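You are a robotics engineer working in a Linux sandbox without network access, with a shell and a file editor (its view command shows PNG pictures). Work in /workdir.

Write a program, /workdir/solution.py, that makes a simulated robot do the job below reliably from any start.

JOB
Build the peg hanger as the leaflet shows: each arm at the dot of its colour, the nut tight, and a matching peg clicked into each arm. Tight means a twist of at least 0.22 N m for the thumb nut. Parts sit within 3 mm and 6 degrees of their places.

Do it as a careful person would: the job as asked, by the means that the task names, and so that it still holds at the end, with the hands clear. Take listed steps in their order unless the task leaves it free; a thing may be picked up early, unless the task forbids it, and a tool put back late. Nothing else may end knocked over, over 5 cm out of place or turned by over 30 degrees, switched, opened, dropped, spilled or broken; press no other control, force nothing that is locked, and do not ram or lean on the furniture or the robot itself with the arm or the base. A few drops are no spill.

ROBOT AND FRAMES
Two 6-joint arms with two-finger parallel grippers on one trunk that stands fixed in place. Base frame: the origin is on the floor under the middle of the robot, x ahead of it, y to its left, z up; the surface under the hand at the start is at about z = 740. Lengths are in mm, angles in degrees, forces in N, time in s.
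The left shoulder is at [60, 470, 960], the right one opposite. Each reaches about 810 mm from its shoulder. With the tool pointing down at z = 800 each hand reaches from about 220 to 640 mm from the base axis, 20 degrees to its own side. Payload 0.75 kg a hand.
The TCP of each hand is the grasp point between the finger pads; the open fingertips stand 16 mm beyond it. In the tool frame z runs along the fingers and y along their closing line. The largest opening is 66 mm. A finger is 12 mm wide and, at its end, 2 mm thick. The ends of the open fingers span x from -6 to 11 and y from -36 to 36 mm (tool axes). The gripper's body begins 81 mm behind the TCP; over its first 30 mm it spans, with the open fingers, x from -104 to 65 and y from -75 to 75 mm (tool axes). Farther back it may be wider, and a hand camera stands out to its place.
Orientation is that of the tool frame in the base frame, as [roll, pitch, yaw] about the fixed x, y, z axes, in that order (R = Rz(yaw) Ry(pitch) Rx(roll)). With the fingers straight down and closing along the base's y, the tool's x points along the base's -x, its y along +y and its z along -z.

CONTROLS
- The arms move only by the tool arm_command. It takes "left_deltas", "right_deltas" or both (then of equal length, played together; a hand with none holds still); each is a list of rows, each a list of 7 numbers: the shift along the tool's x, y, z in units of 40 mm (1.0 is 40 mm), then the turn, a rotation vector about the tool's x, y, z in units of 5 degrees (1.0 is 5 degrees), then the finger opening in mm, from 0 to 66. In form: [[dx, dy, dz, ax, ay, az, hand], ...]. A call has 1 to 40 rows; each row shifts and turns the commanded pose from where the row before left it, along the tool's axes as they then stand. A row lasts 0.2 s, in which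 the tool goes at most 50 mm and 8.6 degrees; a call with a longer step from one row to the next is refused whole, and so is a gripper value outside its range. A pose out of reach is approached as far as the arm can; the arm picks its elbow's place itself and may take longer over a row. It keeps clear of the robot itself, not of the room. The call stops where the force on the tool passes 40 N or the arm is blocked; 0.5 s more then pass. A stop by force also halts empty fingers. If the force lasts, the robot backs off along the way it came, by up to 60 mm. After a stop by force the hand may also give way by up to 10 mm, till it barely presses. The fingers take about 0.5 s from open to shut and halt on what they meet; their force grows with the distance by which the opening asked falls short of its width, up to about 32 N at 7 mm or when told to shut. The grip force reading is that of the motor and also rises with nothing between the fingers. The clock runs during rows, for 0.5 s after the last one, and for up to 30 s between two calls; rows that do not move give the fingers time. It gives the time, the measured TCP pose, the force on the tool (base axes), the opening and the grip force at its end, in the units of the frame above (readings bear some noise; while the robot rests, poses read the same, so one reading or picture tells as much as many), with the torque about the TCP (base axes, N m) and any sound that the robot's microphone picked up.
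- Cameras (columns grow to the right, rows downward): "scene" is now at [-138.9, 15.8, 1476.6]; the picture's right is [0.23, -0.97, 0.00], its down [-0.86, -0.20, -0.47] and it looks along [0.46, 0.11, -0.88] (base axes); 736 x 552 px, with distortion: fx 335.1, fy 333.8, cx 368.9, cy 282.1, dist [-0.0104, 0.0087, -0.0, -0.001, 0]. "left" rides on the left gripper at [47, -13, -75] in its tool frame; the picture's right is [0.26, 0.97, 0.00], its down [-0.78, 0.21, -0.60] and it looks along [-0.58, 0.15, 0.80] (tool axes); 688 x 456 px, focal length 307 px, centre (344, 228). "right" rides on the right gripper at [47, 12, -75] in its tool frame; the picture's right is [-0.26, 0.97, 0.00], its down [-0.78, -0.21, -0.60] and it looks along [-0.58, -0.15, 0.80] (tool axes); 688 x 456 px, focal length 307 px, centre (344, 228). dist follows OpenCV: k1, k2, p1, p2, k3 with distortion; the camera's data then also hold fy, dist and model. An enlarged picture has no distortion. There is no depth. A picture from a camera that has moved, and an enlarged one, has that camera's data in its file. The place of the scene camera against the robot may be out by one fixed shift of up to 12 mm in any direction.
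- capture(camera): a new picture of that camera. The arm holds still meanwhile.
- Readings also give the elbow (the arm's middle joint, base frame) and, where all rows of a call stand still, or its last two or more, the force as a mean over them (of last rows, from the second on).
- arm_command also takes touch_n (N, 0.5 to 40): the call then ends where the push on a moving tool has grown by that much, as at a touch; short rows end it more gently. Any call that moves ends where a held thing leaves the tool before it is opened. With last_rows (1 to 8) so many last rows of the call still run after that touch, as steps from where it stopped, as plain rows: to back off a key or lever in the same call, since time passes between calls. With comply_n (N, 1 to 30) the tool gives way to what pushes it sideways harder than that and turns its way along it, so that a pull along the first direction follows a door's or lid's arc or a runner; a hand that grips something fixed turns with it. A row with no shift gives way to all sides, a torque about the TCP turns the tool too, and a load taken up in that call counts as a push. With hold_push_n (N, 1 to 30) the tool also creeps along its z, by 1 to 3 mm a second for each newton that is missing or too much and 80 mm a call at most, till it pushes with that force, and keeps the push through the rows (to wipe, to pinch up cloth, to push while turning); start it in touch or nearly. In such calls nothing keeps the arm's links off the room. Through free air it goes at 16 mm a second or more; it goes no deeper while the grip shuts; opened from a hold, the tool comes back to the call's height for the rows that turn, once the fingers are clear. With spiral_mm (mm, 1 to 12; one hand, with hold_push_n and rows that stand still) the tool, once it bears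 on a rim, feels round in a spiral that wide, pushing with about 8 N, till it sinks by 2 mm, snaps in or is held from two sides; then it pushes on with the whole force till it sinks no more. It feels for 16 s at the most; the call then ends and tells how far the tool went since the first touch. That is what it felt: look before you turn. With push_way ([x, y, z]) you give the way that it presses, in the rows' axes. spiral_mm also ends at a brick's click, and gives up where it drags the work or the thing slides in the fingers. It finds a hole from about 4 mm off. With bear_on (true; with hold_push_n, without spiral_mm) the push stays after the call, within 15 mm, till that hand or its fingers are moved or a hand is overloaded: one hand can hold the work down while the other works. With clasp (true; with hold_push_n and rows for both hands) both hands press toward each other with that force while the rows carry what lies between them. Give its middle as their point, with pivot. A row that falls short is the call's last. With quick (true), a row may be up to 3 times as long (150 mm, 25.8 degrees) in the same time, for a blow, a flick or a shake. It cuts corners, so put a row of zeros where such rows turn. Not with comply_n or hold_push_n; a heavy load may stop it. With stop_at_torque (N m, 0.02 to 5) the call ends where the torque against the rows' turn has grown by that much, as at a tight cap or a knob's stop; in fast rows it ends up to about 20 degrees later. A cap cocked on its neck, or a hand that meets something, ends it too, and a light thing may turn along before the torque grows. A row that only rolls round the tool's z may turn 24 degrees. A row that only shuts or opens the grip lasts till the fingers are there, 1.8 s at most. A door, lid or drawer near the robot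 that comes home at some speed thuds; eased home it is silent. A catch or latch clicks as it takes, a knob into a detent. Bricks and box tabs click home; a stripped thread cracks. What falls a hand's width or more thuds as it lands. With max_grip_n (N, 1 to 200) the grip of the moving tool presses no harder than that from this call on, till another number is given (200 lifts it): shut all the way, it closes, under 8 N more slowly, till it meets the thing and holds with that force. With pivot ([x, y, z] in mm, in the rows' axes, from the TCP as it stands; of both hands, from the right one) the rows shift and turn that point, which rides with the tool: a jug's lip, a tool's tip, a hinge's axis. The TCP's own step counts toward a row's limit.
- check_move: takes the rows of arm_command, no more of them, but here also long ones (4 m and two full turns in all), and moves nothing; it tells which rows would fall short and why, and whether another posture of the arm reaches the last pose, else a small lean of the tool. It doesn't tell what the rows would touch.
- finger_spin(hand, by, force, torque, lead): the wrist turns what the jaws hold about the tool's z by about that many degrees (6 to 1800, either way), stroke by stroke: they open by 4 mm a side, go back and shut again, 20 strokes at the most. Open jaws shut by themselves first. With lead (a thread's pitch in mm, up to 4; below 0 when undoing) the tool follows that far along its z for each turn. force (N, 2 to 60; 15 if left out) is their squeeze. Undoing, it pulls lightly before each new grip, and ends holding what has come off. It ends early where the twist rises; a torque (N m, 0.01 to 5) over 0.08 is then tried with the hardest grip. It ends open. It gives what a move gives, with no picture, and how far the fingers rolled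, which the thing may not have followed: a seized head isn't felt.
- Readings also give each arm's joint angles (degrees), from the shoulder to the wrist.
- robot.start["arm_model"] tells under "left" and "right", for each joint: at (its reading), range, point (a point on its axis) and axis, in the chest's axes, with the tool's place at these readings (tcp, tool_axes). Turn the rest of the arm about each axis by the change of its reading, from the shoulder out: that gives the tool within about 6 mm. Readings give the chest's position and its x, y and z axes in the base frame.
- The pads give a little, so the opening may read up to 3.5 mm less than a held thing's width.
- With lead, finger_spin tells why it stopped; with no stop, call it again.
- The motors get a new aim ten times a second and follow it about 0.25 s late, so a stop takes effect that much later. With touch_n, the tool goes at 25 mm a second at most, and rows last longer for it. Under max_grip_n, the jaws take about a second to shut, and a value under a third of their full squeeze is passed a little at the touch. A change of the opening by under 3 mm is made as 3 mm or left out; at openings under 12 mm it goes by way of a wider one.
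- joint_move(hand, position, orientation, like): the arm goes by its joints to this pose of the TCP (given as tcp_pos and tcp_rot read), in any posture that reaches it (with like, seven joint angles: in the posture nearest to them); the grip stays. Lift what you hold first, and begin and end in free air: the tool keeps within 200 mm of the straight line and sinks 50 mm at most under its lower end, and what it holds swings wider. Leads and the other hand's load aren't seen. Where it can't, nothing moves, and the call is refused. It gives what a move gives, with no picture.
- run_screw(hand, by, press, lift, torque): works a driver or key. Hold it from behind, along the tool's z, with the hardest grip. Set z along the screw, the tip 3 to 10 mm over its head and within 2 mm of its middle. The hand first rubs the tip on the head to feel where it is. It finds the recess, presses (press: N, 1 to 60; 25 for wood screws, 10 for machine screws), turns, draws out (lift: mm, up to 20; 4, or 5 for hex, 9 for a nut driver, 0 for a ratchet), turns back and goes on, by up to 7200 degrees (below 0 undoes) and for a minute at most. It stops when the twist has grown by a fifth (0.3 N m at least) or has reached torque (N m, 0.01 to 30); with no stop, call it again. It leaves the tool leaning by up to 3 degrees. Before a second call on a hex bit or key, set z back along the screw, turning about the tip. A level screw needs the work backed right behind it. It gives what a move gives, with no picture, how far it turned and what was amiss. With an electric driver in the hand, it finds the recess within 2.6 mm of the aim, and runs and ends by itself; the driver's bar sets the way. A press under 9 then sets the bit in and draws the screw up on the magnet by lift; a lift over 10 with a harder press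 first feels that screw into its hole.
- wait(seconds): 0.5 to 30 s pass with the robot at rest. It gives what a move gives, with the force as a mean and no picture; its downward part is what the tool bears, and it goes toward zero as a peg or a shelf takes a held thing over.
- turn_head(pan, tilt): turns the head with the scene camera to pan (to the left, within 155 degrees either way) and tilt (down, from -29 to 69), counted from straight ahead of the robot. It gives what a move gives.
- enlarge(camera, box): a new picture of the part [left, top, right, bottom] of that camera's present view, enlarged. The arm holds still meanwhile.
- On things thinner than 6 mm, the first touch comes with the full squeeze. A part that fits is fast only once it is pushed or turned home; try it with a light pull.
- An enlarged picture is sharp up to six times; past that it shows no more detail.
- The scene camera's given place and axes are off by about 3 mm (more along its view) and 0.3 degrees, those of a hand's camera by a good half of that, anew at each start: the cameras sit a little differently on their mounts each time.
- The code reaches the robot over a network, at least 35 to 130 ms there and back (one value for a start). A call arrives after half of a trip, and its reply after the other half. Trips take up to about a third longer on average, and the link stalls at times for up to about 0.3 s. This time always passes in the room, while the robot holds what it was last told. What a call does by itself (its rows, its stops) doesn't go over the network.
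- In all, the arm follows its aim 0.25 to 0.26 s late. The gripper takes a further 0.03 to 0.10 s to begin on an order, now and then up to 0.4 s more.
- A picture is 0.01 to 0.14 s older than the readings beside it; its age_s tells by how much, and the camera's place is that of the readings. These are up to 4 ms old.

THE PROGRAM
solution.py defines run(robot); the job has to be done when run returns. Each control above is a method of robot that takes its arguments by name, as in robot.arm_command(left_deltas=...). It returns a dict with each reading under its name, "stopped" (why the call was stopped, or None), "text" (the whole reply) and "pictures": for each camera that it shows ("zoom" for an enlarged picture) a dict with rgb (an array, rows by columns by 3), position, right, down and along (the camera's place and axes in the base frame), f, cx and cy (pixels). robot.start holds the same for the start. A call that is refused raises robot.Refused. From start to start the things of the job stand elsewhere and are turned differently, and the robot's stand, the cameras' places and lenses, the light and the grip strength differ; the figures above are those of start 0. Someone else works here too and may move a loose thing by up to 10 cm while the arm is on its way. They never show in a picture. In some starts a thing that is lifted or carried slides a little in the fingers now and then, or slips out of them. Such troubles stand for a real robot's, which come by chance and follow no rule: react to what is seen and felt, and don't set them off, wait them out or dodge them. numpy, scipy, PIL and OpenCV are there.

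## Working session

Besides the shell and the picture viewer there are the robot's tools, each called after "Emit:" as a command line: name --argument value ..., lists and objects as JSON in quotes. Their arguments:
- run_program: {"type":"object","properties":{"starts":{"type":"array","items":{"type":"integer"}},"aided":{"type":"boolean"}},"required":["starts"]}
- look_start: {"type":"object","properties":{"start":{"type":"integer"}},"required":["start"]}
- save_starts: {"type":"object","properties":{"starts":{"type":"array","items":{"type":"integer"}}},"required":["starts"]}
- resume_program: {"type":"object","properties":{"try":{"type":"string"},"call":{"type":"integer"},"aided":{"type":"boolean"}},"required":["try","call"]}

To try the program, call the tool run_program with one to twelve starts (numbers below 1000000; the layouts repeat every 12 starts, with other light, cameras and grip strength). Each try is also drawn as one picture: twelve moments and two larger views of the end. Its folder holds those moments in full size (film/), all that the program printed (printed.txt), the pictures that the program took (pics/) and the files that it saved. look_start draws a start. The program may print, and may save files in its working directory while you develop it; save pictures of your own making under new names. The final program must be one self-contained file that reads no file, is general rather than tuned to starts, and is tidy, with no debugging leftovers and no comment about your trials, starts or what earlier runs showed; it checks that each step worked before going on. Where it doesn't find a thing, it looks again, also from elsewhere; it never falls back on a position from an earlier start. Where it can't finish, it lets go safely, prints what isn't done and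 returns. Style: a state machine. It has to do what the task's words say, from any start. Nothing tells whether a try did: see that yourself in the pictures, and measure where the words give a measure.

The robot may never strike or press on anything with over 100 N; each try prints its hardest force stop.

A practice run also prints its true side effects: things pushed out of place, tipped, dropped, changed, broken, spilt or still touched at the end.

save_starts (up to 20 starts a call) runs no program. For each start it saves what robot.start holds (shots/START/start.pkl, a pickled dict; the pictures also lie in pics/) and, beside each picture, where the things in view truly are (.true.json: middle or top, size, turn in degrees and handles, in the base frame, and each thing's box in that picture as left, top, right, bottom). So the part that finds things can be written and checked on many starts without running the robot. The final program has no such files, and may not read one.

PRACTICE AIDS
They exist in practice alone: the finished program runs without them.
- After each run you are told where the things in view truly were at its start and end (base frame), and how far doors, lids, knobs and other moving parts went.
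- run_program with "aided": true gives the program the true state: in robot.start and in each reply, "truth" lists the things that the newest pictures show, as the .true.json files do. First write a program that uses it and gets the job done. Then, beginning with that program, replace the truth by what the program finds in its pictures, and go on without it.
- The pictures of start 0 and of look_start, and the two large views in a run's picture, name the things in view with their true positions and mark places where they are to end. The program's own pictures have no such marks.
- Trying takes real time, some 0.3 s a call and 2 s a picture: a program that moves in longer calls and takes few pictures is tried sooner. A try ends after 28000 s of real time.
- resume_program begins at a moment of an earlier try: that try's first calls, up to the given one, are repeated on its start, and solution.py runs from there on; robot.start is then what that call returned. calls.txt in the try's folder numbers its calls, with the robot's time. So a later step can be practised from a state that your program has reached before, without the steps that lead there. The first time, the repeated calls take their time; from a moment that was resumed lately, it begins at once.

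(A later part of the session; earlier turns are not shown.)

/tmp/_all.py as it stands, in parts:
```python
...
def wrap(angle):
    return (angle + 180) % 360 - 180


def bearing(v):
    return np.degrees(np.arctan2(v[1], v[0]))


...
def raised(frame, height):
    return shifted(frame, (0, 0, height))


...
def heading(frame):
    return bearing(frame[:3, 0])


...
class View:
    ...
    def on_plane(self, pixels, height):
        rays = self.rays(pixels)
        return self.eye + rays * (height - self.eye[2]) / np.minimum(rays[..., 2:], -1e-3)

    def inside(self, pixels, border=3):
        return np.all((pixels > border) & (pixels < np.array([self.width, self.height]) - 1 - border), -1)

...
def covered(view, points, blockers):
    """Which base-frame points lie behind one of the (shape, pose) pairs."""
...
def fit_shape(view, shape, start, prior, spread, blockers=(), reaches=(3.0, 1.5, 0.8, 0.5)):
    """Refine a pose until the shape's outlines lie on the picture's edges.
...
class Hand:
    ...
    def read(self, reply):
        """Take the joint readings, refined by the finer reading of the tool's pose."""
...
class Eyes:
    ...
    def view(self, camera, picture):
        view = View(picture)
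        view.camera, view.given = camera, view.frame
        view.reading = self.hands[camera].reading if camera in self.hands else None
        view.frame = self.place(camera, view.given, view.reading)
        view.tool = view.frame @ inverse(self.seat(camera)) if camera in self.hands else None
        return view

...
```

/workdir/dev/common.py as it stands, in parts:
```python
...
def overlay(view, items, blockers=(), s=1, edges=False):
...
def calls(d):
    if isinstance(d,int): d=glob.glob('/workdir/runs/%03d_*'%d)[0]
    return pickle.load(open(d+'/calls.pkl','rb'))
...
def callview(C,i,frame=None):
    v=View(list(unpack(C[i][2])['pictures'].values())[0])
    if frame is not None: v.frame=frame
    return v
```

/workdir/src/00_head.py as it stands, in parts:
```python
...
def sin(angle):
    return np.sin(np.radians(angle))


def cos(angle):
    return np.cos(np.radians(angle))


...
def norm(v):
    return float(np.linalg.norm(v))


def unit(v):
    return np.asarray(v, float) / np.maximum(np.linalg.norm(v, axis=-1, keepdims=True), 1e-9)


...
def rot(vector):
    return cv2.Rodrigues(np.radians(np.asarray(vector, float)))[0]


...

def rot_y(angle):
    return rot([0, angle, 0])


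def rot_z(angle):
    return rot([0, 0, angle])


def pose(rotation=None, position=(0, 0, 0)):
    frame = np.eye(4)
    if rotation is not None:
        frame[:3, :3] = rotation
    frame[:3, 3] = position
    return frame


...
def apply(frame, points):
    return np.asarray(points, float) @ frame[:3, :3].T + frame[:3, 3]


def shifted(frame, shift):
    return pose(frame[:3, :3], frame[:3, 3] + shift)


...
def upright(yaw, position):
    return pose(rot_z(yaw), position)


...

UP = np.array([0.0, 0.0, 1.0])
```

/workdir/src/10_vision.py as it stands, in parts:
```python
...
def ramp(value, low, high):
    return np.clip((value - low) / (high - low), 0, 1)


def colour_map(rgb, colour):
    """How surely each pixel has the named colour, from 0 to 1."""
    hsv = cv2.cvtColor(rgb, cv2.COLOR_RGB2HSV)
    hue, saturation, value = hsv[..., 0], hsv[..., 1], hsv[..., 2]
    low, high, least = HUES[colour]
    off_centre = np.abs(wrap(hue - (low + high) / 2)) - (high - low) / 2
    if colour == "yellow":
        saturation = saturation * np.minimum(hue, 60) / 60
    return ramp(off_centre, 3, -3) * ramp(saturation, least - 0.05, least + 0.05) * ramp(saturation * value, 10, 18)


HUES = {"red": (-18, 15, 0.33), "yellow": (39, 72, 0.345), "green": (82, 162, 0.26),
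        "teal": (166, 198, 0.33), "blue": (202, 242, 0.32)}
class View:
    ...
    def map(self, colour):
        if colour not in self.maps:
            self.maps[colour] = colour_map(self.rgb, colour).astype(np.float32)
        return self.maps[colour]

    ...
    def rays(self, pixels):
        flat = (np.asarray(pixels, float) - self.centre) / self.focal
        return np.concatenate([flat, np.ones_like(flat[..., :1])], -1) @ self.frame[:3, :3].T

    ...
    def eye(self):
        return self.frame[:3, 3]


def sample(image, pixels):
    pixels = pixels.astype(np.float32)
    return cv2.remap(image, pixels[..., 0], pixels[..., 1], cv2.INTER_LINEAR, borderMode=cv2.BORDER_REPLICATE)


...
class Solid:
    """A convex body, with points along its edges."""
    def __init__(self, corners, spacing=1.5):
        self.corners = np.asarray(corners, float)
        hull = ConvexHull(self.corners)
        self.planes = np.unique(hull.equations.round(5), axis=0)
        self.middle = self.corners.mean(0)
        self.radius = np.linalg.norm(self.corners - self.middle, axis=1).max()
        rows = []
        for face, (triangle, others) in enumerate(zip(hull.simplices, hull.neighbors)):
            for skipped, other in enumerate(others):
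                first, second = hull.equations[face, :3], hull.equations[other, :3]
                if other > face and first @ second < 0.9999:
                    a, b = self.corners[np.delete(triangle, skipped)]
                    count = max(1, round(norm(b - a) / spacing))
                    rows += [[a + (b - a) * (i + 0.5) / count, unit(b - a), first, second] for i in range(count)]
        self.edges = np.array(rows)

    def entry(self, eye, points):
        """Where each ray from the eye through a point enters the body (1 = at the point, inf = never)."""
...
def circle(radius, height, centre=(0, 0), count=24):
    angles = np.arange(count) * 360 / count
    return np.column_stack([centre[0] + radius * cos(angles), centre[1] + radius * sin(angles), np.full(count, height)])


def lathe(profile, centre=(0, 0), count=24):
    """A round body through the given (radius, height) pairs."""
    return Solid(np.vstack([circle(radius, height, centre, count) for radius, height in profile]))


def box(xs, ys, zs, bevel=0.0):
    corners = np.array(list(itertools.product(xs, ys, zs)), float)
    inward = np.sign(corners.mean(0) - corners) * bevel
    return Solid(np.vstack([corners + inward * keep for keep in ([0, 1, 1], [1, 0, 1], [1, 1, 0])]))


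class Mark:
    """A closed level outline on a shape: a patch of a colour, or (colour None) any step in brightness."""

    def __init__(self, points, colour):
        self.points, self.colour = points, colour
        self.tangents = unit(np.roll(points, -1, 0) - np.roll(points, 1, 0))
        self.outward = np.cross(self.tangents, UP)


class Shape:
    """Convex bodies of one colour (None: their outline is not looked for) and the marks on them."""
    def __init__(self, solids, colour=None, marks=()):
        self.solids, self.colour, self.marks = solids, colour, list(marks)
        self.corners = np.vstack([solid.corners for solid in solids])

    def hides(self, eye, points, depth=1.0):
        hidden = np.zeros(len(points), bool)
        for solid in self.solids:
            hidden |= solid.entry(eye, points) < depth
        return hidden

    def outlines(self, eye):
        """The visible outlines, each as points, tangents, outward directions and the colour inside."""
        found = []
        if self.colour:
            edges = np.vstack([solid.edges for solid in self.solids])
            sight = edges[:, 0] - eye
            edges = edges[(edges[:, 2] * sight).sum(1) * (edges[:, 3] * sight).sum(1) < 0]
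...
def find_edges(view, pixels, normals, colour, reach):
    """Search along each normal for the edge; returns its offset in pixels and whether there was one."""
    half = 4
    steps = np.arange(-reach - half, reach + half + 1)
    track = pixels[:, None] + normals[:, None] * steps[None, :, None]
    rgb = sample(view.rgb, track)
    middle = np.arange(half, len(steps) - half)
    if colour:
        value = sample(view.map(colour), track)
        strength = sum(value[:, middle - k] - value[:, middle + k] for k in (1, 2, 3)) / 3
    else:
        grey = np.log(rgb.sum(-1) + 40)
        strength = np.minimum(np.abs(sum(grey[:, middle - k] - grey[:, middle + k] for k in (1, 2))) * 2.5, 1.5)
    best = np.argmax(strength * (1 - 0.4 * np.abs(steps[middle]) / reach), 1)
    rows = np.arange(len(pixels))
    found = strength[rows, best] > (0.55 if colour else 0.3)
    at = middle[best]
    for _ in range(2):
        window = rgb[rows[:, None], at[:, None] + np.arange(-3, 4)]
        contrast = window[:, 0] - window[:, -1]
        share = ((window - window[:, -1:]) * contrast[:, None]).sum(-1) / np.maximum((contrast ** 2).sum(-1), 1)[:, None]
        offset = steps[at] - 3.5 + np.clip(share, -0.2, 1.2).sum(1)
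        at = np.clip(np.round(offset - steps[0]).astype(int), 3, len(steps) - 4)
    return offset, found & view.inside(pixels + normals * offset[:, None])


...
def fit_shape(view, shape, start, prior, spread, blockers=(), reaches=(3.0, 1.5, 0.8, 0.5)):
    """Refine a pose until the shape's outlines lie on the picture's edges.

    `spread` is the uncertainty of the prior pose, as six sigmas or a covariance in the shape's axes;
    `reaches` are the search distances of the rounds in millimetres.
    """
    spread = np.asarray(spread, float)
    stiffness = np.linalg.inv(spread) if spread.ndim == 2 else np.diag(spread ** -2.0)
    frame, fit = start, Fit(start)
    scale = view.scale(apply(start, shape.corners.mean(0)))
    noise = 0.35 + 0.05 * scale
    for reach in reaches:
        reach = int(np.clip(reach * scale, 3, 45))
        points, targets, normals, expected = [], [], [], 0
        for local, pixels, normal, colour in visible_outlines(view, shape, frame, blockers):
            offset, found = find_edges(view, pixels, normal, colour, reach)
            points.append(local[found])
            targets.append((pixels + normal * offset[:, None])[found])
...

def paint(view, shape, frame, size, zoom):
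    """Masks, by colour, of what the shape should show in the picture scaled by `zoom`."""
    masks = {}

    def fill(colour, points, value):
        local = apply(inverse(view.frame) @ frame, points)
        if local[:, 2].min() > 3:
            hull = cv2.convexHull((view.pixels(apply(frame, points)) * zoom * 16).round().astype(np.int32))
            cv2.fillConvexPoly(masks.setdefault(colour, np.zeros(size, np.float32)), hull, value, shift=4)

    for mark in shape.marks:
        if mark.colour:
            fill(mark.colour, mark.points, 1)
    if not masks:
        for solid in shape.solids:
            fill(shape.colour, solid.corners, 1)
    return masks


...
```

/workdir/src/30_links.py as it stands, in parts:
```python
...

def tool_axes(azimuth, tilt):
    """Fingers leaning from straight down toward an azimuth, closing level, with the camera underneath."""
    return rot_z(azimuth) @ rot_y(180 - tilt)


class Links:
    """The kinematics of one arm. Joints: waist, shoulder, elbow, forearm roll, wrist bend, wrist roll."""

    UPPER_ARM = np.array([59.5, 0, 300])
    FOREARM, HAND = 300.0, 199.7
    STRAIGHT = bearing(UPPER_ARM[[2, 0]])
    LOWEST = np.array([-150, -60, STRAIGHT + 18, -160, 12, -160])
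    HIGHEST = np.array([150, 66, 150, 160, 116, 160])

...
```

View /workdir/m1.png

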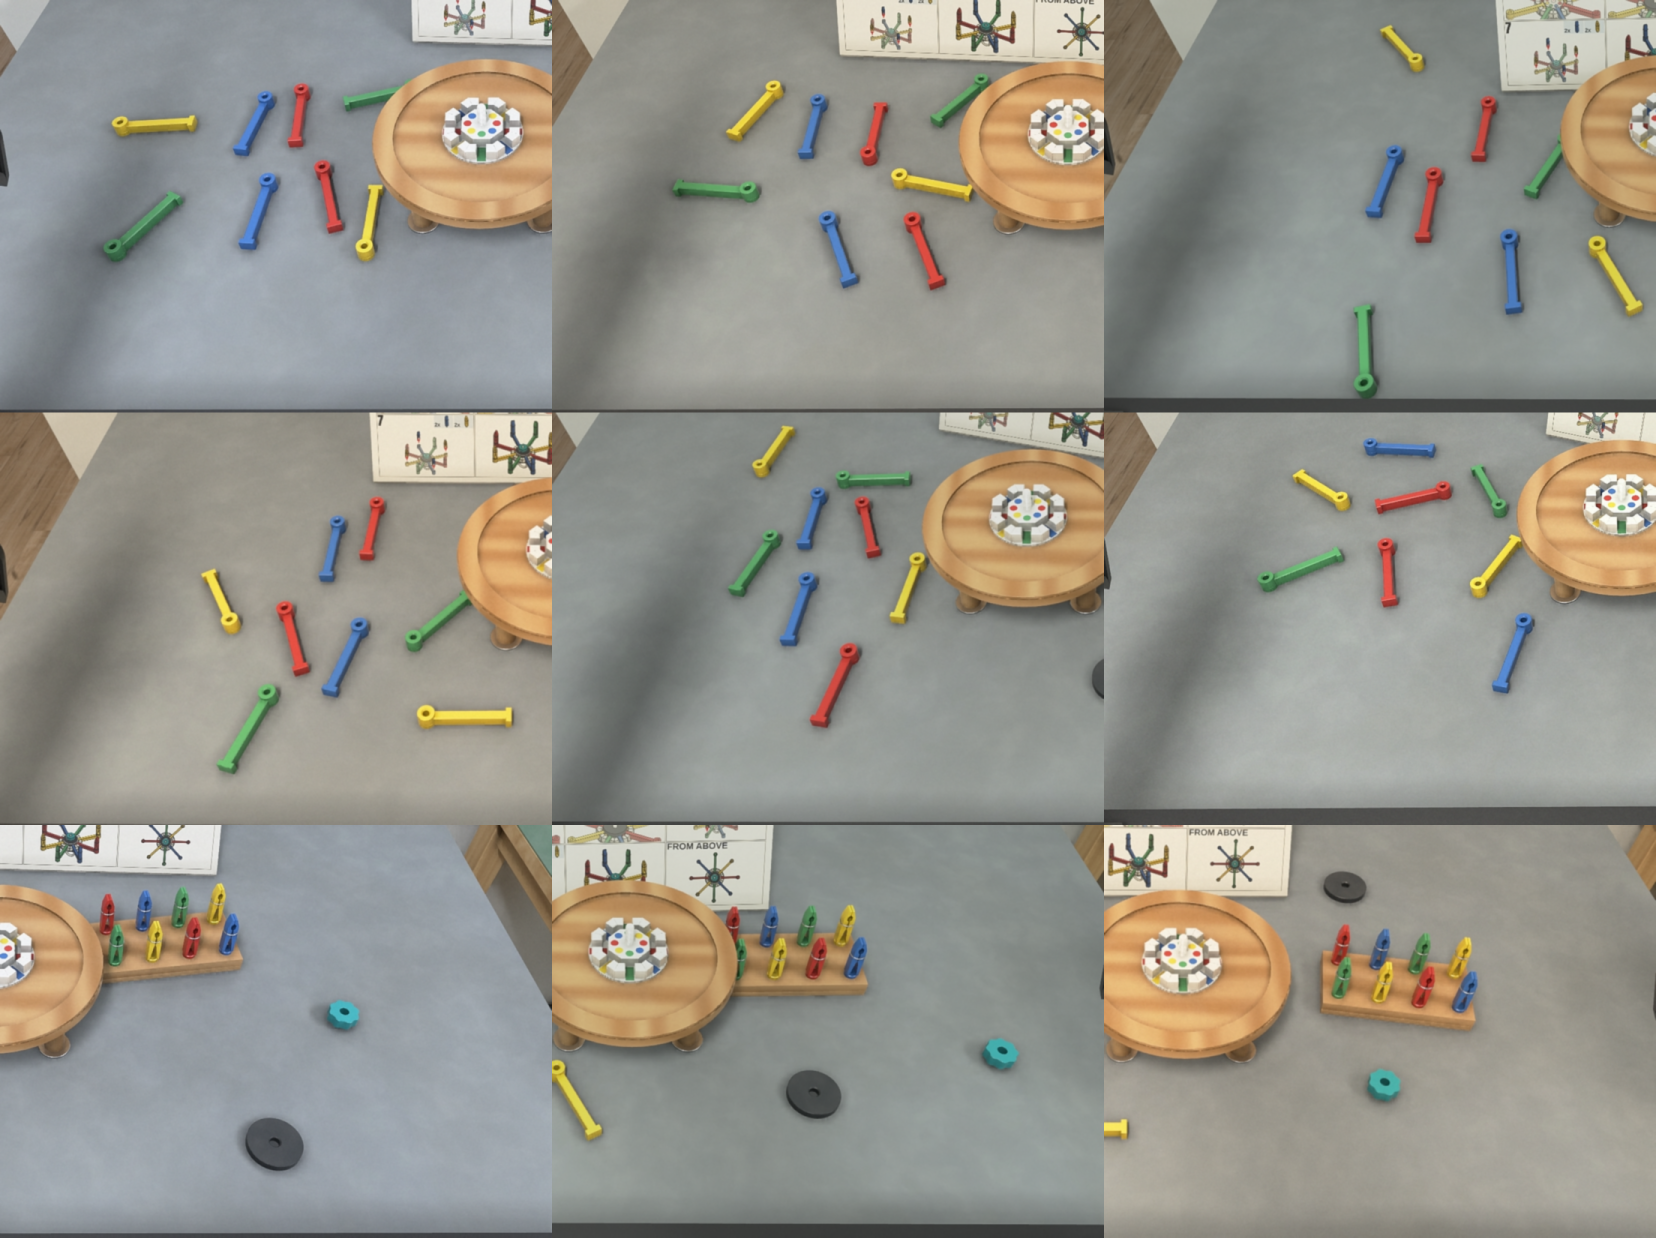

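```bash
cd /workdir; python3 - <<'E'
import re
p='src/00_head.py'; s=open(p).read()
s=s.replace('''UP = np.array([0.0, 0.0, 1.0])
''','''def about(frame, sigmas):
    """The covariance of a part's pose whose six errors are independent in a frame given in the part's axes."""
    axes = frame[:3, :3]
    carry = np.block([[axes, np.radians(np.cross(frame[:3, 3], axes.T).T)], [np.zeros((3, 3)), axes]])
    return carry @ np.diag(np.square(sigmas)) @ carry.T


UP = np.array([0.0, 0.0, 1.0])
''')
s=s.replace('''    return np.asarray(points, float) @ frame[:3, :3].T + frame[:3, 3]
''','''    return np.asarray(points, float) @ frame[:3, :3].T + frame[:3, 3]


def apply_all(frames, points):
    return points @ np.swapaxes(frames[:, :3, :3], 1, 2) + frames[:, None, :3, 3]
''')
s=s.replace('''def rot_y(angle):''','''def rot_x(angle):
    return rot([angle, 0, 0])


def rot_y(angle):''')
open(p,'w').write(s)

p='src/10_vision.py'; s=open(p).read()
s=s.replace('''    hue, saturation, value = hsv[..., 0], hsv[..., 1], hsv[..., 2]
''','''    hue, saturation, value = hsv[..., 0], hsv[..., 1], hsv[..., 2]
    if colour == "dark":
        return ramp(value / np.percentile(value[::4, ::4], 65), 0.7, 0.56) * ramp(saturation, 0.4, 0.3)
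''')
s=s.replace('''        self.middle = self.corners.mean(0)
        self.radius = np.linalg.norm(self.corners - self.middle, axis=1).max()
''','''        self.triangles = self.corners[hull.simplices]
''')
s=s.replace('''class Mark:''','''def skin(solids, spacing):
    """Points spread over the surface of some bodies."""
    points = []
    for triangle in np.vstack([solid.triangles for solid in solids]):
        count = int(np.linalg.norm(triangle - np.roll(triangle, 1, 0), axis=1).max() / spacing) + 1
        first, second = np.triu_indices(count + 1)
        points.append(np.column_stack([first, second - first, count - second]) @ triangle / count)
    points = np.vstack([solid.corners for solid in solids] + points)
    return points[np.unique(np.round(points / spacing), axis=0, return_index=True)[1]]


class Mark:''')
s=s.replace('''        self.corners = np.vstack([solid.corners for solid in solids])

    def hides(self, eye, points, depth=1.0):
        hidden = np.zeros(len(points), bool)
        for solid in self.solids:
            hidden |= solid.entry(eye, points) < depth
        return hidden
''','''        self.corners = np.vstack([solid.corners for solid in solids])
        self.middle = (self.corners.min(0) + self.corners.max(0)) / 2
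        self.radius = np.linalg.norm(self.corners - self.middle, axis=1).max()

    def hides(self, eye, points, depth=1.0):
        hidden = np.zeros(len(points), bool)
        near = np.linalg.norm(np.cross(unit(points - eye), self.middle - eye), axis=1) < self.radius
        if near.any():
            hidden[near] = np.any([solid.entry(eye, points[near]) < depth for solid in self.solids], 0)
        return hidden

    def distance(self, points):
        return np.min([solid.distance(points) for solid in self.solids], 0)
''')
s=s.replace('''    if colour:
        value = sample(view.map(colour), track)
        strength = sum(value[:, middle - k] - value[:, middle + k] for k in (1, 2, 3)) / 3
    else:
        grey = np.log(rgb.sum(-1) + 40)
        strength = np.minimum(np.abs(sum(grey[:, middle - k] - grey[:, middle + k] for k in (1, 2))) * 2.5, 1.5)
''','''    if colour in HUES:
        value = sample(view.map(colour), track)
        strength = sum(value[:, middle - k] - value[:, middle + k] for k in (1, 2, 3)) / 3
    else:
        grey = np.log(rgb.sum(-1) + 40)
        brighter = sum(grey[:, middle + k] - grey[:, middle - k] for k in (1, 2))
        strength = np.minimum(1.3 * brighter if colour == "dark" else 2.5 * np.abs(brighter), 1.5)
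''')
s=s.replace('''    scale = view.scale(apply(start, shape.corners.mean(0)))''','''    scale = view.scale(apply(start, shape.middle))''')
i=s.index('def paint(view')
s=s[:i]+'''def paint(view, items, corner=(0, 0), size=None, zoom=1.0, colour=None):
    """A mask of the (shape, pose) pairs in a window of the picture; with a colour, of their marks of that colour."""
    mask = np.zeros((view.height, view.width) if size is None else (size[1], size[0]), np.float32)
    for shape, frame in items:
        patches = [mark.points for mark in shape.marks if mark.colour == colour] if colour else []
        for points in patches or [solid.corners for solid in shape.solids]:
            points = apply(frame, points)
            if ((points - view.eye) @ view.frame[:3, 2]).max() > 3:
                pixels = np.clip((view.pixels(points) - corner) * zoom, -3e4, 3e4)
                cv2.fillConvexPoly(mask, cv2.convexHull((pixels * 16).round().astype(np.int32)), 1, shift=4)
    return mask


def slide_search(view, shape, frame, reach, blockers=()):
    """Slide a shape across the picture by up to `reach` millimetres to where its colours are; gives pose and score."""
    middle = apply(frame, shape.middle)
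    scale = view.scale(middle)
    zoom = min(1.0, 1.6 / scale)
    pixels = np.clip(view.pixels(apply(frame, shape.corners)), -100, np.array([view.width, view.height]) + 100)
    radius = int(reach * scale * zoom) + 1
    corner, size = pixels.min(0) - 4 / zoom, (np.ptp(pixels, axis=0) * zoom).astype(int) + 9
    wide_corner, wide_size = corner - radius / zoom, size + 2 * radius
    warp = np.column_stack([np.eye(2) * zoom, -wide_corner * zoom])
    seen = 1 - paint(view, blockers, wide_corner, wide_size, zoom)
    score, area = 0, 1.0
    for colour in [shape.colour] if shape.colour else {mark.colour for mark in shape.marks}:
        mask = paint(view, [(shape, frame)], corner, size, zoom, colour)
        evidence = cv2.warpAffine(view.map(colour) - 0.35, warp, tuple(wide_size.tolist())) * seen
        score = score + cv2.matchTemplate(evidence, 1.5 * mask - 0.5 * cv2.dilate(mask, np.ones((7, 7))), cv2.TM_CCORR)
        area += mask.sum()
    steps = np.arange(-radius, radius + 1)
    _, best, _, place = cv2.minMaxLoc(score / area - 0.03 * (steps[:, None] ** 2 + steps ** 2) / radius ** 2)
    ray = view.rays(view.pixels(middle) + (np.array(place) - radius) / zoom)
    return shifted(frame, view.eye + unit(ray) * norm(middle - view.eye) - middle), best
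'''
open(p,'w').write(s)
E
cat > src/15_gripper.py <<'E'


# ---------------------------------------------------------------- the gripper, in the tool frame

PINCH = np.array([3.5, 0.0, 15.0])
WIDEST = 66.0


def tool_axes(azimuth, tilt):
    """Fingers leaning from straight down toward an azimuth, closing level, with the camera underneath."""
    return rot_z(azimuth) @ rot_y(180 - tilt)


def finger_shape(sign):
    sections = [(16.3, -1.5, 8.5, 0, 2), (-8, -11.5, 13.8, 2.7, 13.2), (-30, -20.5, 18.5, 5.2, 23.3),
                (-47, -28, 28.5, 7.1, 27.5), (-72, -19.5, 19.5, 8.2, 28.3)]
    corners = [[(x, sign * y, z) for x in sides[:2] for y in sides[2:]] for z, *sides in sections]
    return Shape([Solid(np.vstack(corners[first:last])) for first, last in ((0, 2), (1, 3), (2, 5))])


class Gripper:
    """The bodies of one hand, and points on them for collision checks; the first `tips` are on the fingertips."""

    FINGERS = {sign: finger_shape(sign) for sign in (1, -1)}

    def __init__(self, side):
        camera = 12.5 if side == "right" else -12.5
        camera = box((42, 64), (camera - 11, camera + 11), (-93, -70))
        bulk = [box((-20, 20), (-76, 76), (-99, -72)), box((-40, 45), (-23, 23), (-135, -85)),
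                box((-36, 36), (-36, 36), (-235, -135)), box((-119, -40), (-24, 24), (-140, -93))]
        self.palm = Shape([camera] + bulk)
        solids = self.FINGERS[1].solids
        tip, rest = np.vstack([solids[0].corners, skin(solids[:1], 3.5)]), skin(solids[1:], 9)
        groups = [(tip, 1), (tip * [1, -1, 1], -1), (rest, 1), (rest * [1, -1, 1], -1),
                  (np.vstack([skin([camera], 9), skin(bulk, 19)]), 0)]
        self.points = np.vstack([points for points, _ in groups])
        self.travel = np.vstack([np.tile([0, sign / 2, 0], (len(points), 1)) for points, sign in groups])
        self.tips = 2 * len(tip)

    def cloud(self, opening):
        return self.points + opening * self.travel

    def fingers(self, tool, opening):
        return [(shape, tool @ pose(None, (0, sign * opening / 2, 0))) for sign, shape in self.FINGERS.items()]

    def bodies(self, tool, opening):
        return self.fingers(tool, opening) + [(self.palm, tool)]


class Grip:
    """A way to hold a part: `frame` is the tool's pose in the part's frame."""

    def __init__(self, point, axes, width, cost, play=12.0):
        self.frame = pose(axes, np.asarray(point, float) - axes @ PINCH)
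        self.point, self.width, self.cost = np.asarray(point, float), width, cost
        self.opening = min(width + play, WIDEST)
        self.reach = 0.0
E
cat > src/20_parts.py <<'E'


# ---------------------------------------------------------------- the parts, each in its own frame

TABLE, RACK_TOP = 740.0, 760.0
COLOURS = ("green", "red", "blue", "yellow")

# The hub's origin is the middle of its top face; slot k points 45 k degrees from its x.
HUB_TOP = 831.0
DOT_CIRCLE, DOT_RADIUS = 16.8, 4.65
STUD_TOP = 28.0
SLOT = np.array([24.35, 0.0, -14.0])
STAND_RADIUS, STAND_FLOOR, STAND_RIM = 127.0, -18.0, -13.0


def hub_shape(colours):
    core = Solid(apply(upright(22.5, (0, 0, 0)), np.vstack([circle(25.9, z, count=8) for z in (SLOT[2], -0.3)])))
    stud = lathe([(5.0, 0), (5.0, STUD_TOP)], count=12)
    dots = [Mark(circle(DOT_RADIUS, 0, DOT_CIRCLE * np.array([cos(45 * k), sin(45 * k)]), 16), colour)
            for k, colour in enumerate(colours)]
    return Shape([core, stud], None, dots)


def stand_shape():
    """The stand with the hub's blocks, in the hub's frame."""
    half = np.array([(31.2, 5.55), (43.3, 5.55), (43.3, 17.9), (31.2, 12.9)])
    outline = np.vstack([half, (half * [1, -1]) @ rot_z(45)[:2, :2].T])
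    block = np.vstack([np.column_stack([outline, np.full(len(outline), z)]) for z in (STAND_FLOOR, -0.5)])
    sector = np.array([(radius * cos(a), radius * sin(a), z) for radius in (103.5, STAND_RADIUS)
                       for a in (0, 7.5, 15, 22.5) for z in (-33, STAND_RIM)])
    return Shape([lathe([(STAND_RADIUS - 1, -33), (STAND_RADIUS - 1, STAND_FLOOR)], count=32)]
                 + [Solid(block @ rot_z(45 * k).T, 99) for k in range(8)]
                 + [Solid(sector @ rot_z(22.5 * k).T, 99) for k in range(16)])


def grips_about(point, across, tilts, width, cost, play=12.0):
    """Grips at a point that close along the y of the axes `across` and lean about it, with the camera either way."""
    return [Grip(point, across @ tool_axes(flip, tilt), width, cost + (0.8 if tilt < 0 else 0), play)
            for tilt in tilts for flip in (0, 180)]


class Part:
    """A loose part. `rests` are the ways it can lie, the first being the right way up."""

    shapes = {}

    def __init__(self, colour, frame=None):
        self.colour, self.frame = colour, frame
        key = (type(self), colour)
        if key not in self.shapes:
            self.shapes[key] = Shape(self.solids, colour, self.marks)
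        self.shape = self.shapes[key]
        self.name = f"{colour} {type(self).__name__.lower()}"

    @property
    def middle(self):
        return apply(self.frame, self.shape.middle)

    @property
    def corners(self):
        return apply(self.frame, self.shape.corners)

    @property
    def item(self):
        return self.shape, self.frame

    def laid(self, rest, yaw, place, height):
        """The pose in which it lies on a level surface with its middle over a place."""
        axes = rot_z(yaw) @ rest
        middle = axes @ self.shape.middle
        return pose(axes, (place[0] - middle[0], place[1] - middle[1], height - (self.shape.corners @ axes[2]).min()))

    def loosely(self, frame, sigmas):
        """The covariance of a pose with these errors along and about the base axes, at the part's middle."""
        return about(pose(frame[:3, :3].T, self.shape.middle), sigmas)


class Arm(Part):
    """Origin: the bottom of the head's back; x runs to the socket."""

    SOCKET = np.array([91.55, 0.0, 18.1])
    HEIGHT = 13.6
    solids = [box((0, 6.5), (-8.65, 8.65), (0, HEIGHT), 0.4), box((1, 84), (-5, 5), (0, HEIGHT), 0.4),
              lathe([(9.05, 0), (9.45, 0.4), (9.45, 17.5), (8.85, 18.1)], SOCKET[:2])]
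    marks = [Mark(circle(3.5, 16.6, SOCKET[:2], 16) + 1.5 * UP, None)][:0]
    rests = [np.eye(3), rot_x(90), rot_x(-90), rot_y(-2.9) @ rot_x(180)]
    points = skin(solids, 5)
    tip = np.array([4.0, 0.0, 0.0])
    grips = ([grip for x, cost in ((52, 0), (38, 0.5), (66, 1.2), (22, 2))
              for grip in grips_about((x, 0, 7.2), np.eye(3), range(-30, 71, 10), 10.0, cost)]
             + [Grip((3.25, 0, 12.6), tool_axes(0, tilt), 17.3, 1.5, 9) for tilt in range(24, 73, 4)]
             + [Grip((91.55, 0, 11), tool_axes(azimuth, tilt), 18.9, 4) for azimuth in range(0, 360, 15)
                for tilt in (15, 35, 48, 58) if abs(sin(azimuth)) < 0.8])


class Peg(Part):
    """Origin: under the collar; x runs across the jaws."""

    PIN = 9.0
    solids = [Solid([(sx * (half - bx), sy * (5.3 - by), z - (bz if z == 60 else 0))
                     for half, z in ((7.08, 3.1), (6.26, 47.5), (2.87, 60)) for sx in (1, -1) for sy in (1, -1)
                     for bx, by, bz in ((0.4, 0, 0.4), (0, 0.4, 0.4), (0.4, 0.4, 0))]),
              lathe([(7.6, 0), (7.6, 2.8), (6.8, 3.6)], count=20),
              lathe([(2.3, -PIN), (3.2, 1 - PIN), (3.2, 0.5)], count=12)]
    marks = []
    rests = [np.eye(3), rot_y(-2.5) @ rot_z(-90) @ rot_x(-90), rot_y(91.5)]
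    points = skin(solids, 5)
    tip = np.array([0.0, 0.0, -PIN])
    grips = [Grip((0, 0, z), tool_axes(azimuth, tilt), 10.6 if azimuth % 180 == 0 else 14.3 - z / 27, cost)
             for z, cost in ((16, 0.3), (27, 0), (43, 0.3)) for azimuth in range(0, 360, 90) for tilt in range(20, 91, 10)]


class Disc(Part):
    """Origin: the middle of its underside."""

    HEIGHT = 9.0
    solids = [lathe([(29.1, 0), (29.5, 0.4), (29.5, HEIGHT - 0.4), (29.1, HEIGHT)], count=48)]
    marks = []
    rests = [np.eye(3)]
    points = skin(solids, 6)
    tip = np.zeros(3)
    grips = [Grip((0, 0, 3.2 + 5 * sin(tilt)), tool_axes(azimuth, tilt), 59.0, tilt / 40)
             for azimuth in range(0, 360, 15) for tilt in range(0, 56, 8)]


class Nut(Part):
    """Origin: the middle of its underside; a lobe lies on its x."""

    HEIGHT = 16.0
    solids = ([lathe([(15.5, 0), (15.5, HEIGHT)], count=16)]
              + [lathe([(5, 0), (5, 16.0)], (12.3 * cos(a), 12.3 * sin(a)), 12) for a in range(0, 360, 45)])
    marks = []
    rests = [np.eye(3)]
    points = skin(solids, 6)
    tip = np.zeros(3)
    grips = [Grip((0, 0, 9), tool_axes(azimuth, tilt), 34.6, tilt / 40)
             for azimuth in range(0, 360, 45) for tilt in range(0, 56, 8)]
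E
cat > src/25_room.py <<'E'


# ---------------------------------------------------------------- obstacles

class Room:
    """Height maps, in millimetre cells, of some (shape, pose) pairs on the table, each grown by a margin."""

    CORNER, SIZE = np.array([100.0, -800.0]), np.array([1000, 1600])
    MARGINS = (1, 4, 14)

    def __init__(self, items):
        bodies = sorted((apply(frame, solid.corners) for shape, frame in items for solid in shape.solids),
                        key=lambda corners: corners[:, 2].max())
        self.maps = [np.full(self.SIZE, TABLE + margin, np.float32) for margin in self.MARGINS]
        for corners in bodies:
            outline = cv2.convexHull(((corners[:, :2] - self.CORNER)[:, ::-1] * 16).round().astype(np.int32))
            for heights, margin in zip(self.maps, self.MARGINS):
                top = float(corners[:, 2].max() + margin)
                cv2.fillConvexPoly(heights, outline, top, shift=4)
                cv2.polylines(heights, [outline], True, top, 2 * margin - 1, shift=4)

    def height(self, points, level=0):
        cells = np.clip((points[..., :2] - self.CORNER + 0.5).astype(int), 0, self.SIZE - 1)
        return self.maps[level][cells[..., 0], cells[..., 1]]

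    def clearance(self, points, level):
        """The least height of each set of points above the map of that level."""
        return (points[..., 2] - self.height(points, level)).min(-1)

    def hand_clearance(self, gripper, tools, opening):
        """The same for a gripper at work: its fingertips may come closer to things than the rest of it."""
        points = apply_all(np.reshape(tools, (-1, 4, 4)), gripper.cloud(opening))
        return np.minimum(self.clearance(points[:, :gripper.tips], 0), self.clearance(points[:, gripper.tips:], 1))
E
python3 - <<'E'
p='/workdir/src/30_links.py'; s=open(p).read()
a=s.index('def tool_axes'); b=s.index('class Links')
s=s[:a]+s[b:]
open(p,'w').write(s)
E
cd dev; cat > v15.py <<'E'
import time; t=time.time()
from common import *
print(time.time()-t); t=time.time(); g=Gripper('left'); print(len(g.points),g.tips,time.time()-t,len(Arm.points),len(Arm.grips),len(Peg.grips))
# leaflet corners in a full scene picture
C=calls('../runs/010_start12'); v=callview(C,4)
cv2.imwrite('../m1.png',cv2.resize(v.rgb[60:330,230:520,::-1].astype(np.uint8),None,fx=3,fy=3,interpolation=cv2.INTER_CUBIC))
E
python3 v15.py
```

```text
1.808870553970337
787 284 0.03597688674926758 271 157 96
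```

View /workdir/m1.png

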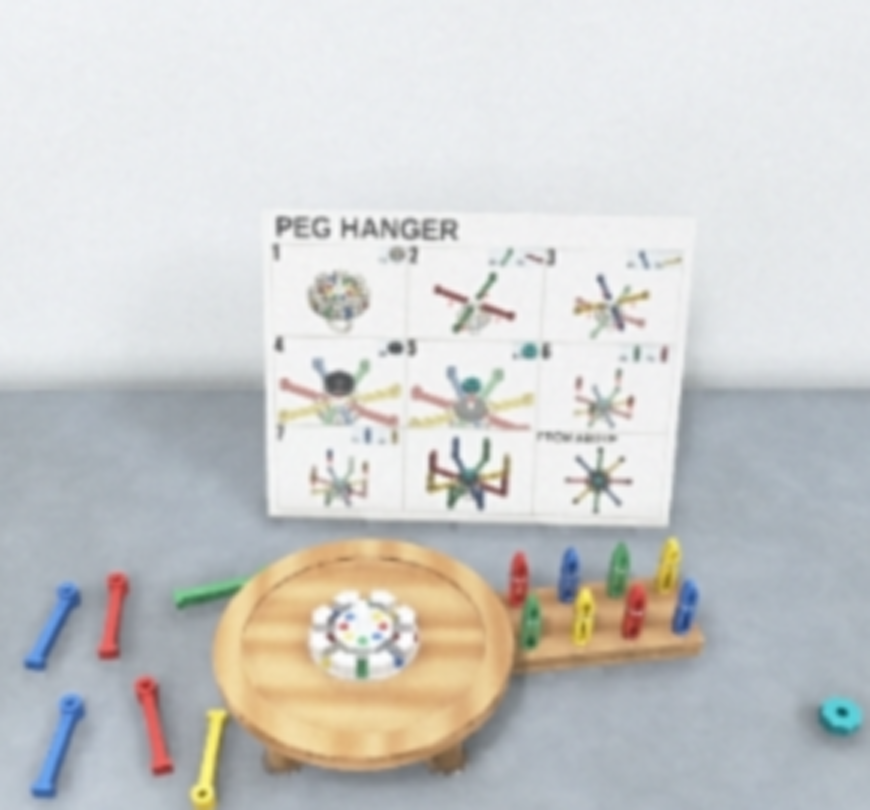

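```bash
cd /workdir; cat > src/35_finding.py <<'E'


# ---------------------------------------------------------------- finding things in the scene camera's pictures

def plan_view(view, height, xs, ys, step):
    """The picture as seen from straight above at some height, and the point of each of its cells."""
    x, y = np.meshgrid(np.arange(*xs, step), np.arange(*ys, step), indexing="ij")
    points = np.stack([x, y, np.full_like(x, height)], -1)
    return cv2.cvtColor(sample(view.rgb, view.pixels(points)), cv2.COLOR_RGB2HSV), points


def find_stand(view):
    """The middle of the wooden ring that holds the hub."""
    hsv, points = plan_view(view, HUB_TOP + STAND_RIM, (200, 900), (-500, 500), 4.0)
    wood = (np.abs(hsv[..., 0] - 36) < 18) & (hsv[..., 1] > 0.22)
    radius = np.hypot(*np.mgrid[-38:39, -38:39]) * 4
    pattern = 1.0 * (np.abs(radius - 91) < 31) - (np.abs(radius - 142) < 8) - 2 * (radius < 38)
    score = cv2.filter2D(wood.astype(np.float32), -1, pattern)
    return points[np.unravel_index(score.argmax(), score.shape)]


def find_hub(view):
    """The hub's pose from its ring of dots, and the colour of each slot; None if the dots do not show."""
    colours, dots = [], []
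    for colour in COLOURS:
        _, _, stats, centres = cv2.connectedComponentsWithStats((view.map(colour) > 0.5).astype(np.uint8))
        for stat, dot in zip(stats[1:], view.on_plane(centres[1:], HUB_TOP)):
            if 35 < stat[cv2.CC_STAT_AREA] / view.scale(dot) ** 2 / -unit(dot - view.eye)[2] < 100:
                colours.append(colour)
                dots.append(dot)
    if len(dots) < 6:
        return None

    def gaps(frame):
        return np.linalg.norm(apply(frame, circle(DOT_CIRCLE, 0, count=8))[:, None] - dots, axis=2)

    frames = [upright((bearing(a - b) + 22.5) % 45 - 22.5, (a + b) / 2) for a, b in itertools.combinations(dots, 2)]
    frame = min(frames, key=lambda frame: np.minimum(gaps(frame).min(1), 4).sum())
    seen = [colours[row.argmin()] if row.min() < 4 else None for row in gaps(frame)]
    seen = [colour or seen[k - 4] for k, colour in enumerate(seen)]
    return (frame, seen) if all(seen.count(colour) == 2 for colour in COLOURS) else None


def find_leaflet(view, hub, blockers):
    """The leaflet as a wall that leans back from the near edge of the bright sheet behind the stand."""
    hsv, points = plan_view(view, TABLE, (hub[0, 3] + 60, hub[0, 3] + 400), (-520, 520), 4.0)
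    hidden = covered(view, points.reshape(-1, 3), blockers).reshape(points.shape[:2])
    sheet = (hsv[..., 2] > 1.2 * np.percentile(hsv[..., 2], 35)) & (hsv[..., 1] < 0.2) & ~hidden
    sheet = cv2.morphologyEx(sheet.astype(np.uint8), cv2.MORPH_OPEN, np.ones((2, 4))) > 0
    columns = np.flatnonzero(sheet.any(0))
    if len(columns) < 20:
        return None
    edge = points[sheet[:, columns].argmax(0), columns]

    def foot_at(yaw):
        depths = edge @ rot_z(yaw)[:, 0]
        depth = np.percentile(depths, 8)
        return (np.abs(depths - depth) < 4).sum(), yaw, depth

    _, yaw, depth = max(map(foot_at, range(-30, 31)))
    across = np.percentile(edge @ rot_z(yaw)[:, 1], [1, 99])
    steps = [box((18 * k, 220), across, (0, 40 * k + 40)) for k in range(8)]
    return Shape(steps), upright(yaw, rot_z(yaw) @ (depth - 3, 0, TABLE))


def blobs(view, colour, known):
    """The pixels of each patch of a colour that lies outside a mask of known things, nearest first."""
    mask = ((view.map(colour) > 0.5) & (known == 0)).astype(np.uint8)
    mask = cv2.morphologyEx(mask, cv2.MORPH_OPEN, np.ones((2, 2)))
    count, labels, stats, centres = cv2.connectedComponentsWithStats(cv2.dilate(mask, np.ones((7, 5))))
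    for label in range(1, count):
        if stats[label, cv2.CC_STAT_AREA] > 60:
            pixels = np.argwhere((labels == label) & (mask > 0))[:, ::-1].astype(float)
            if 110 < len(pixels) / view.scale(view.on_plane(centres[label], TABLE)) ** 2 < 5000:
                yield pixels


def guesses(view, part, pixels, ground):
    """The poses in which a part could make a patch, the usual ones first."""
    floor = ground(view.on_plane(pixels.mean(0), HUB_TOP + STAND_FLOOR))
    spots = view.on_plane(pixels, floor + 8)
    middle = spots.mean(0)
    yaw = bearing(np.linalg.svd(spots[:, :2] - middle[:2], full_matrices=False)[2][0])
    if isinstance(part, Peg):
        yield [raised(upright(turn, view.on_plane(pixels.mean(0), RACK_TOP + 30)), -30) for turn in (0, 90)]
        yield [part.laid(rest, yaw + turn, middle, floor) for rest in part.rests[1:] for turn in (0, 180)]
    elif isinstance(part, Arm):
        for rests in (part.rests[:1], part.rests[1:]):
            yield [part.laid(rest, yaw + turn, middle, floor) for rest in rests for turn in (0, 180)]
    else:
        yield [part.laid(part.rests[0], turn, middle, floor) for turn in (0, 15, 30)[:3 if isinstance(part, Nut) else 1]]


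def level_with(view, part, frame, like):
    """The part moved along the line of sight to the height that it has in another pose."""
    middle = apply(frame, part.shape.middle)
    return shifted(frame, view.on_plane(view.pixels(middle), apply(like, part.shape.middle)[2]) - middle)


def explain(view, candidates, pixels, ground, blockers):
    """The one of the candidate parts that makes a patch, with its pose set, or None."""
    best, best_score = None, 0.5
    rounds = [guesses(view, part, pixels, ground) for part in candidates]
    for frames in itertools.zip_longest(*rounds, fillvalue=[]):
        for part, guess in [(part, guess) for part, some in zip(candidates, frames) for guess in some]:
            start = level_with(view, part, slide_search(view, part.shape, guess, 28, blockers)[0], guess)
            slack = 0.3 if part.corners_low(guess) < RACK_TOP else 4
            fit = fit_shape(view, part.shape, start, start, part.loosely(start, (9, 9, slack, slack, slack, 12)),
                            blockers, (4, 2, 1.5))
            mask = cv2.dilate(paint(view, [(part.shape, fit.frame)]), np.ones((3, 3)))
            score = fit.share * sample(mask, pixels[None]).mean() * min(1, fit.count / 30)
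            if score > best_score:
                best, best_score = type(part)(part.colour, fit.frame), score
        if best_score > 0.8:
            break
    if best:
        best.score = best_score
    return best


def find_parts(view, ground, blockers, known):
    """The parts in a picture that are not among the known ones."""
    mask = cv2.dilate(paint(view, known), np.ones((5, 5)))
    patches = [(colour, pixels) for colour in COLOURS + ("teal", "dark") for pixels in blobs(view, colour, mask)]
    found = []
    for colour, pixels in sorted(patches, key=lambda patch: -patch[1][:, 1].max()):
        spot = view.on_plane(pixels.mean(0), TABLE)
        if 200 < spot[0] < 920 and abs(spot[1]) < 640 and view.inside(pixels).all():
            kinds = {"teal": [Nut], "dark": [Disc]}.get(colour, [Arm, Peg])
            part = explain(view, [kind(colour) for kind in kinds], pixels, ground, blockers + [p.item for p in found])
            found += [part] if part else []
    return found
E
python3 - <<'E'
p='/workdir/src/20_parts.py'; s=open(p).read()
s=s.replace('''    def laid(self''','''    def corners_low(self, frame):
        return apply(frame, self.shape.corners)[:, 2].min()

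    def laid(self''')
open(p,'w').write(s)
E
cd dev; cat > v16.py <<'E'
import time
from common import *
C=calls('../runs/010_start12'); v=callview(C,4)
px=np.array([(268,517),(668,525),(262,210),(698,217)])/3+[230,60]
a,b=v.on_plane(px[:2],740); W=norm(a-b)
for z in range(860,1060,20):
    c,d=v.on_plane(px[2:],z)
    if abs(norm(c-d)-W)<8: print(W,z,norm(c-d),a,c)
ims=[]
for k in range(12,24):
    C=calls(f'../runs/010_start{k}'); s=callview(C,4); v=callview(C,5); t=time.time()
    HUB,cols=find_hub(v); sh=hub_shape(cols); HUB=fit_shape(v,sh,HUB,HUB,[15,15,.1,.3,.3,5]).frame
    stand=(stand_shape(),HUB); leaf=find_leaflet(s,HUB,[stand]); t1=time.time()-t
    ground=lambda p: HUB_TOP+STAND_FLOOR if norm((p-HUB[:3,3])[:2])<105 else TABLE
    truth=[x for i in (6,7) for x in C[i][2]['truth']]; found=[]
    for i in (6,7):
        w=callview(C,i); new=find_parts(w,ground,[stand,(sh,HUB)],[p.item for p in found]+[(Shape([lathe([(46,-18),(46,0)])]),HUB),leaf]); found+=new
        if k in (12,15,18): ims.append(overlay(w,[p.item for p in new]+[leaf],[stand]))
    out=[]
    for p in found:
        m=p.middle; T=min(truth,key=lambda x:norm(np.array(x['centre'])[:2]-m[:2])); e=norm(np.array(T['centre'])[:2]-m[:2])
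        out.append('%s%s %.2f e%.0f y%.0f'%(p.colour[0],type(p).__name__[0],p.score,e,wrap(2*(heading(p.frame)-T['yaw']))/2 if isinstance(p,Peg) else wrap(heading(p.frame)-T['yaw'])))
    print(k,len(found),'%.1f %.1f'%(t1,time.time()-t),leaf[1][:2,3].round(),round(heading(leaf[1])),leaf[0].corners[:,1].min().round(),leaf[0].corners[:,1].max().round(),'|',' | '.join(out))
sheet(ims,3,sc=.75)
E
python3 v16.py
```

```text
426.5937762312932 1000 430.1120502428567 [771.57 157.18 740.  ] [ 933.08  151.39 1000.  ]
12 18 0.4 4.1 [773. -41.] -3 -241.0 211.0 | gA 0.74 e2 y-0 | yA 0.67 e4 y0 | bA 0.90 e4 y0 | rA 0.93 e3 y-0 | bA 0.94 e3 y-1 | rA 0.99 e3 y-0 | yA 0.96 e1 y1 | gA 0.83 e3 y-0 | dD 0.57 e9 y127 | tN 0.86 e206 y89 | gP 0.72 e7 y11 | yP 0.52 e9 y3 | rP 0.59 e8 y5 | bP 0.65 e56 y4 | rP 0.84 e7 y6 | bP 0.63 e7 y6 | gP 0.63 e7 y5 | yP 0.59 e9 y5
13 18 0.4 2.9 [727. -38.] -3 -48.0 422.0 | rA 0.90 e7 y0 | bA 0.94 e7 y-0 | gA 0.93 e8 y-0 | yA 0.88 e7 y0 | rA 0.96 e8 y-0 | bA 0.95 e8 y0 | yA 0.98 e8 y-0 | gA 0.86 e7 y-0 | tN 0.87 e160 y-14 | dD 0.97 e6 y-33 | bP 0.79 e43 y7 | rP 0.78 e6 y10 | yP 0.81 e5 y3 | gP 0.76 e6 y11 | yP 0.82 e5 y7 | gP 0.80 e7 y8 | bP 0.88 e7 y7 | rP 0.86 e6 y8
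14 18 0.3 3.4 [760. -27.] -2 -137.0 317.0 | dD 0.80 e7 y-107 | gA 0.82 e8 y-0 | bA 0.87 e7 y1 | yA 0.65 e7 y0 | rA 0.97 e7 y-1 | yA 0.95 e8 y-0 | rA 0.97 e7 y-0 | gA 0.60 e3 y3 | bA 0.95 e7 y-0 | tN 0.85 e120 y130 | bP 0.82 e48 y6 | rP 0.75 e4 y10 | yP 0.91 e4 y6 | gP 0.69 e5 y10 | yP 0.84 e5 y8 | gP 0.70 e6 y9 | bP 0.75 e5 y10 | rP 0.69 e5 y11
15 18 0.4 6.4 [680.  24.] 2 -322.0 176.0 | gA 0.65 e7 y0 | yA 0.75 e8 y-0 | bA 0.89 e8 y0 | rA 0.81 e9 y-0 | bA 0.91 e9 y-0 | gA 0.90 e8 y-0 | rA 0.84 e10 y0 | yA 0.74 e12 y-1 | dD 0.95 e8 y-106 | tN 0.86 e226 y78 | yP 0.72 e11 y7 | gP 0.73 e9 y6 | rP 0.61 e11 y5 | bP 0.64 e47 y5 | yP 0.67 e12 y8 | gP 0.63 e11 y6 | bP 0.66 e11 y5 | rP 0.79 e11 y11
16 18 0.5 6.4 [742. -78.] -6 -39.0 414.0 | yA 0.93 e6 y-0 | rA 0.96 e6 y-0 | gA 0.95 e6 y-0 | bA 0.95 e6 y-0 | yA 0.98 e6 y0 | rA 0.87 e7 y-0 | gA 0.69 e7 y-0 | bA 0.90 e7 y-0 | tN 0.89 e99 y-79 | dD 0.92 e8 y-100 | bP 0.71 e51 y13 | rP 0.68 e8 y17 | yP 0.76 e11 y12 | yP 0.73 e10 y-52 | gP 0.60 e9 y19 | gP 0.57 e9 y-46 | bP 0.62 e8 y-50 | rP 0.61 e9 y-44
17 18 0.4 2.8 [754.  79.] 6 -275.0 180.0 | bA 0.97 e13 y0 | gA 0.95 e13 y-1 | yA 0.91 e13 y0 | rA 0.99 e14 y-0 | gA 0.95 e14 y0 | yA 0.93 e15 y-0 | bA 0.95 e15 y-1 | rA 0.96 e14 y-0 | dD 0.94 e12 y-100 | tN 0.95 e88 y106 | bP 0.85 e57 y7 | rP 0.74 e14 y7 | yP 0.87 e14 y6 | gP 0.79 e14 y10 | yP 0.89 e15 y6 | gP 0.82 e14 y9 | bP 0.72 e14 y9 | rP 0.76 e14 y10
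18 18 0.3 3.7 [716. -12.] -1 -220.0 254.0 | gA 0.94 e6 y-1 | yA 0.97 e7 y-1 | bA 0.93 e6 y0 | rA 0.92 e7 y0 | gA 0.98 e7 y-0 | yA 0.94 e6 y-0 | bA 0.73 e7 y-1 | rA 0.92 e7 y0 | tN 0.88 e128 y104 | bP 0.64 e52 y8 | rP 0.61 e10 y10 | yP 0.65 e8 y-86 | gP 0.81 e9 y11 | yP 0.74 e10 y8 | gP 0.72 e10 y10 | bP 0.74 e9 y9 | rP 0.83 e10 y5 | dD 1.00 e11 y57
19 18 0.3 3.5 [ 678. -107.] -9 -187.0 283.0 | yA 0.66 e2 y0 | gA 0.84 e2 y0 | rA 0.85 e1 y1 | bA 0.72 e2 y1 | rA 0.89 e1 y0 | yA 0.94 e1 y1 | bA 0.71 e1 y1 | gA 0.68 e1 y0 | dD 0.86 e4 y-168 | tN 0.96 e79 y136 | bP 0.65 e49 y9 | rP 0.74 e8 y11 | yP 0.83 e7 y4 | gP 0.76 e7 y11 | yP 0.79 e8 y10 | gP 0.82 e9 y11 | bP 0.83 e7 y8 | rP 0.83 e6 y8
20 18 0.4 4.3 [ 729. -195.] -15 -5.0 423.0 | rA 0.96 e7 y0 | bA 0.93 e6 y-0 | yA 0.71 e5 y-0 | gA 0.92 e6 y-0 | rA 0.92 e6 y0 | bA 0.91 e6 y-0 | gA 0.82 e6 y-0 | yA 0.93 e6 y-0 | tN 0.88 e122 y-84 | dD 0.88 e7 y-118 | bP 0.71 e47 y15 | rP 0.68 e5 y-55 | yP 0.72 e5 y-50 | yP 0.71 e4 y16 | gP 0.62 e23 y11 | gP 0.58 e7 y-53 | bP 0.65 e6 y-49 | rP 0.67 e4 y-42
21 18 0.3 3.7 [829. -43.] -3 -230.0 221.0 | gA 0.88 e3 y0 | bA 0.73 e5 y0 | yA 0.70 e4 y0 | rA 0.96 e4 y-0 | rA 0.99 e6 y-0 | gA 0.88 e5 y0 | bA 0.74 e6 y-0 | yA 0.98 e6 y0 | dD 0.95 e6 y-175 | tN 0.95 e90 y104 | bP 0.79 e50 y8 | rP 0.72 e8 y10 | yP 0.78 e10 y4 | gP 0.75 e9 y13 | yP 0.85 e11 y8 | gP 0.70 e9 y5 | bP 0.82 e9 y10 | rP 0.81 e9 y9
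22 18 0.3 3.0 [ 712. -231.] -18 -55.0 365.0 | bA 0.88 e13 y1 | rA 0.71 e13 y0 | yA 0.88 e14 y0 | gA 0.94 e13 y0 | gA 0.60 e15 y1 | rA 0.98 e15 y0 | yA 0.94 e15 y1 | bA 0.95 e17 y1 | dD 0.90 e14 y33 | tN 0.84 e129 y58 | bP 0.77 e40 y10 | rP 0.73 e16 y13 | yP 0.83 e18 y3 | gP 0.76 e17 y12 | yP 0.78 e19 y11 | gP 0.63 e17 y8 | bP 0.79 e18 y8 | rP 0.87 e18 y8
23 18 0.3 3.4 [ 801. -141.] -10 -73.0 368.0 | yA 0.69 e6 y-0 | gA 0.85 e5 y-1 | rA 0.96 e6 y-0 | bA 0.95 e5 y0 | rA 0.97 e5 y0 | yA 0.97 e5 y0 | gA 0.88 e5 y-0 | bA 0.96 e5 y0 | tN 0.85 e140 y-122 | dD 1.00 e6 y-127 | bP 0.74 e42 y15 | rP 0.64 e6 y18 | yP 0.74 e8 y-51 | yP 0.85 e6 y12 | gP 0.54 e6 y-49 | gP 0.65 e5 y-54 | bP 0.67 e6 y-51 | rP 0.66 e7 y-45
```

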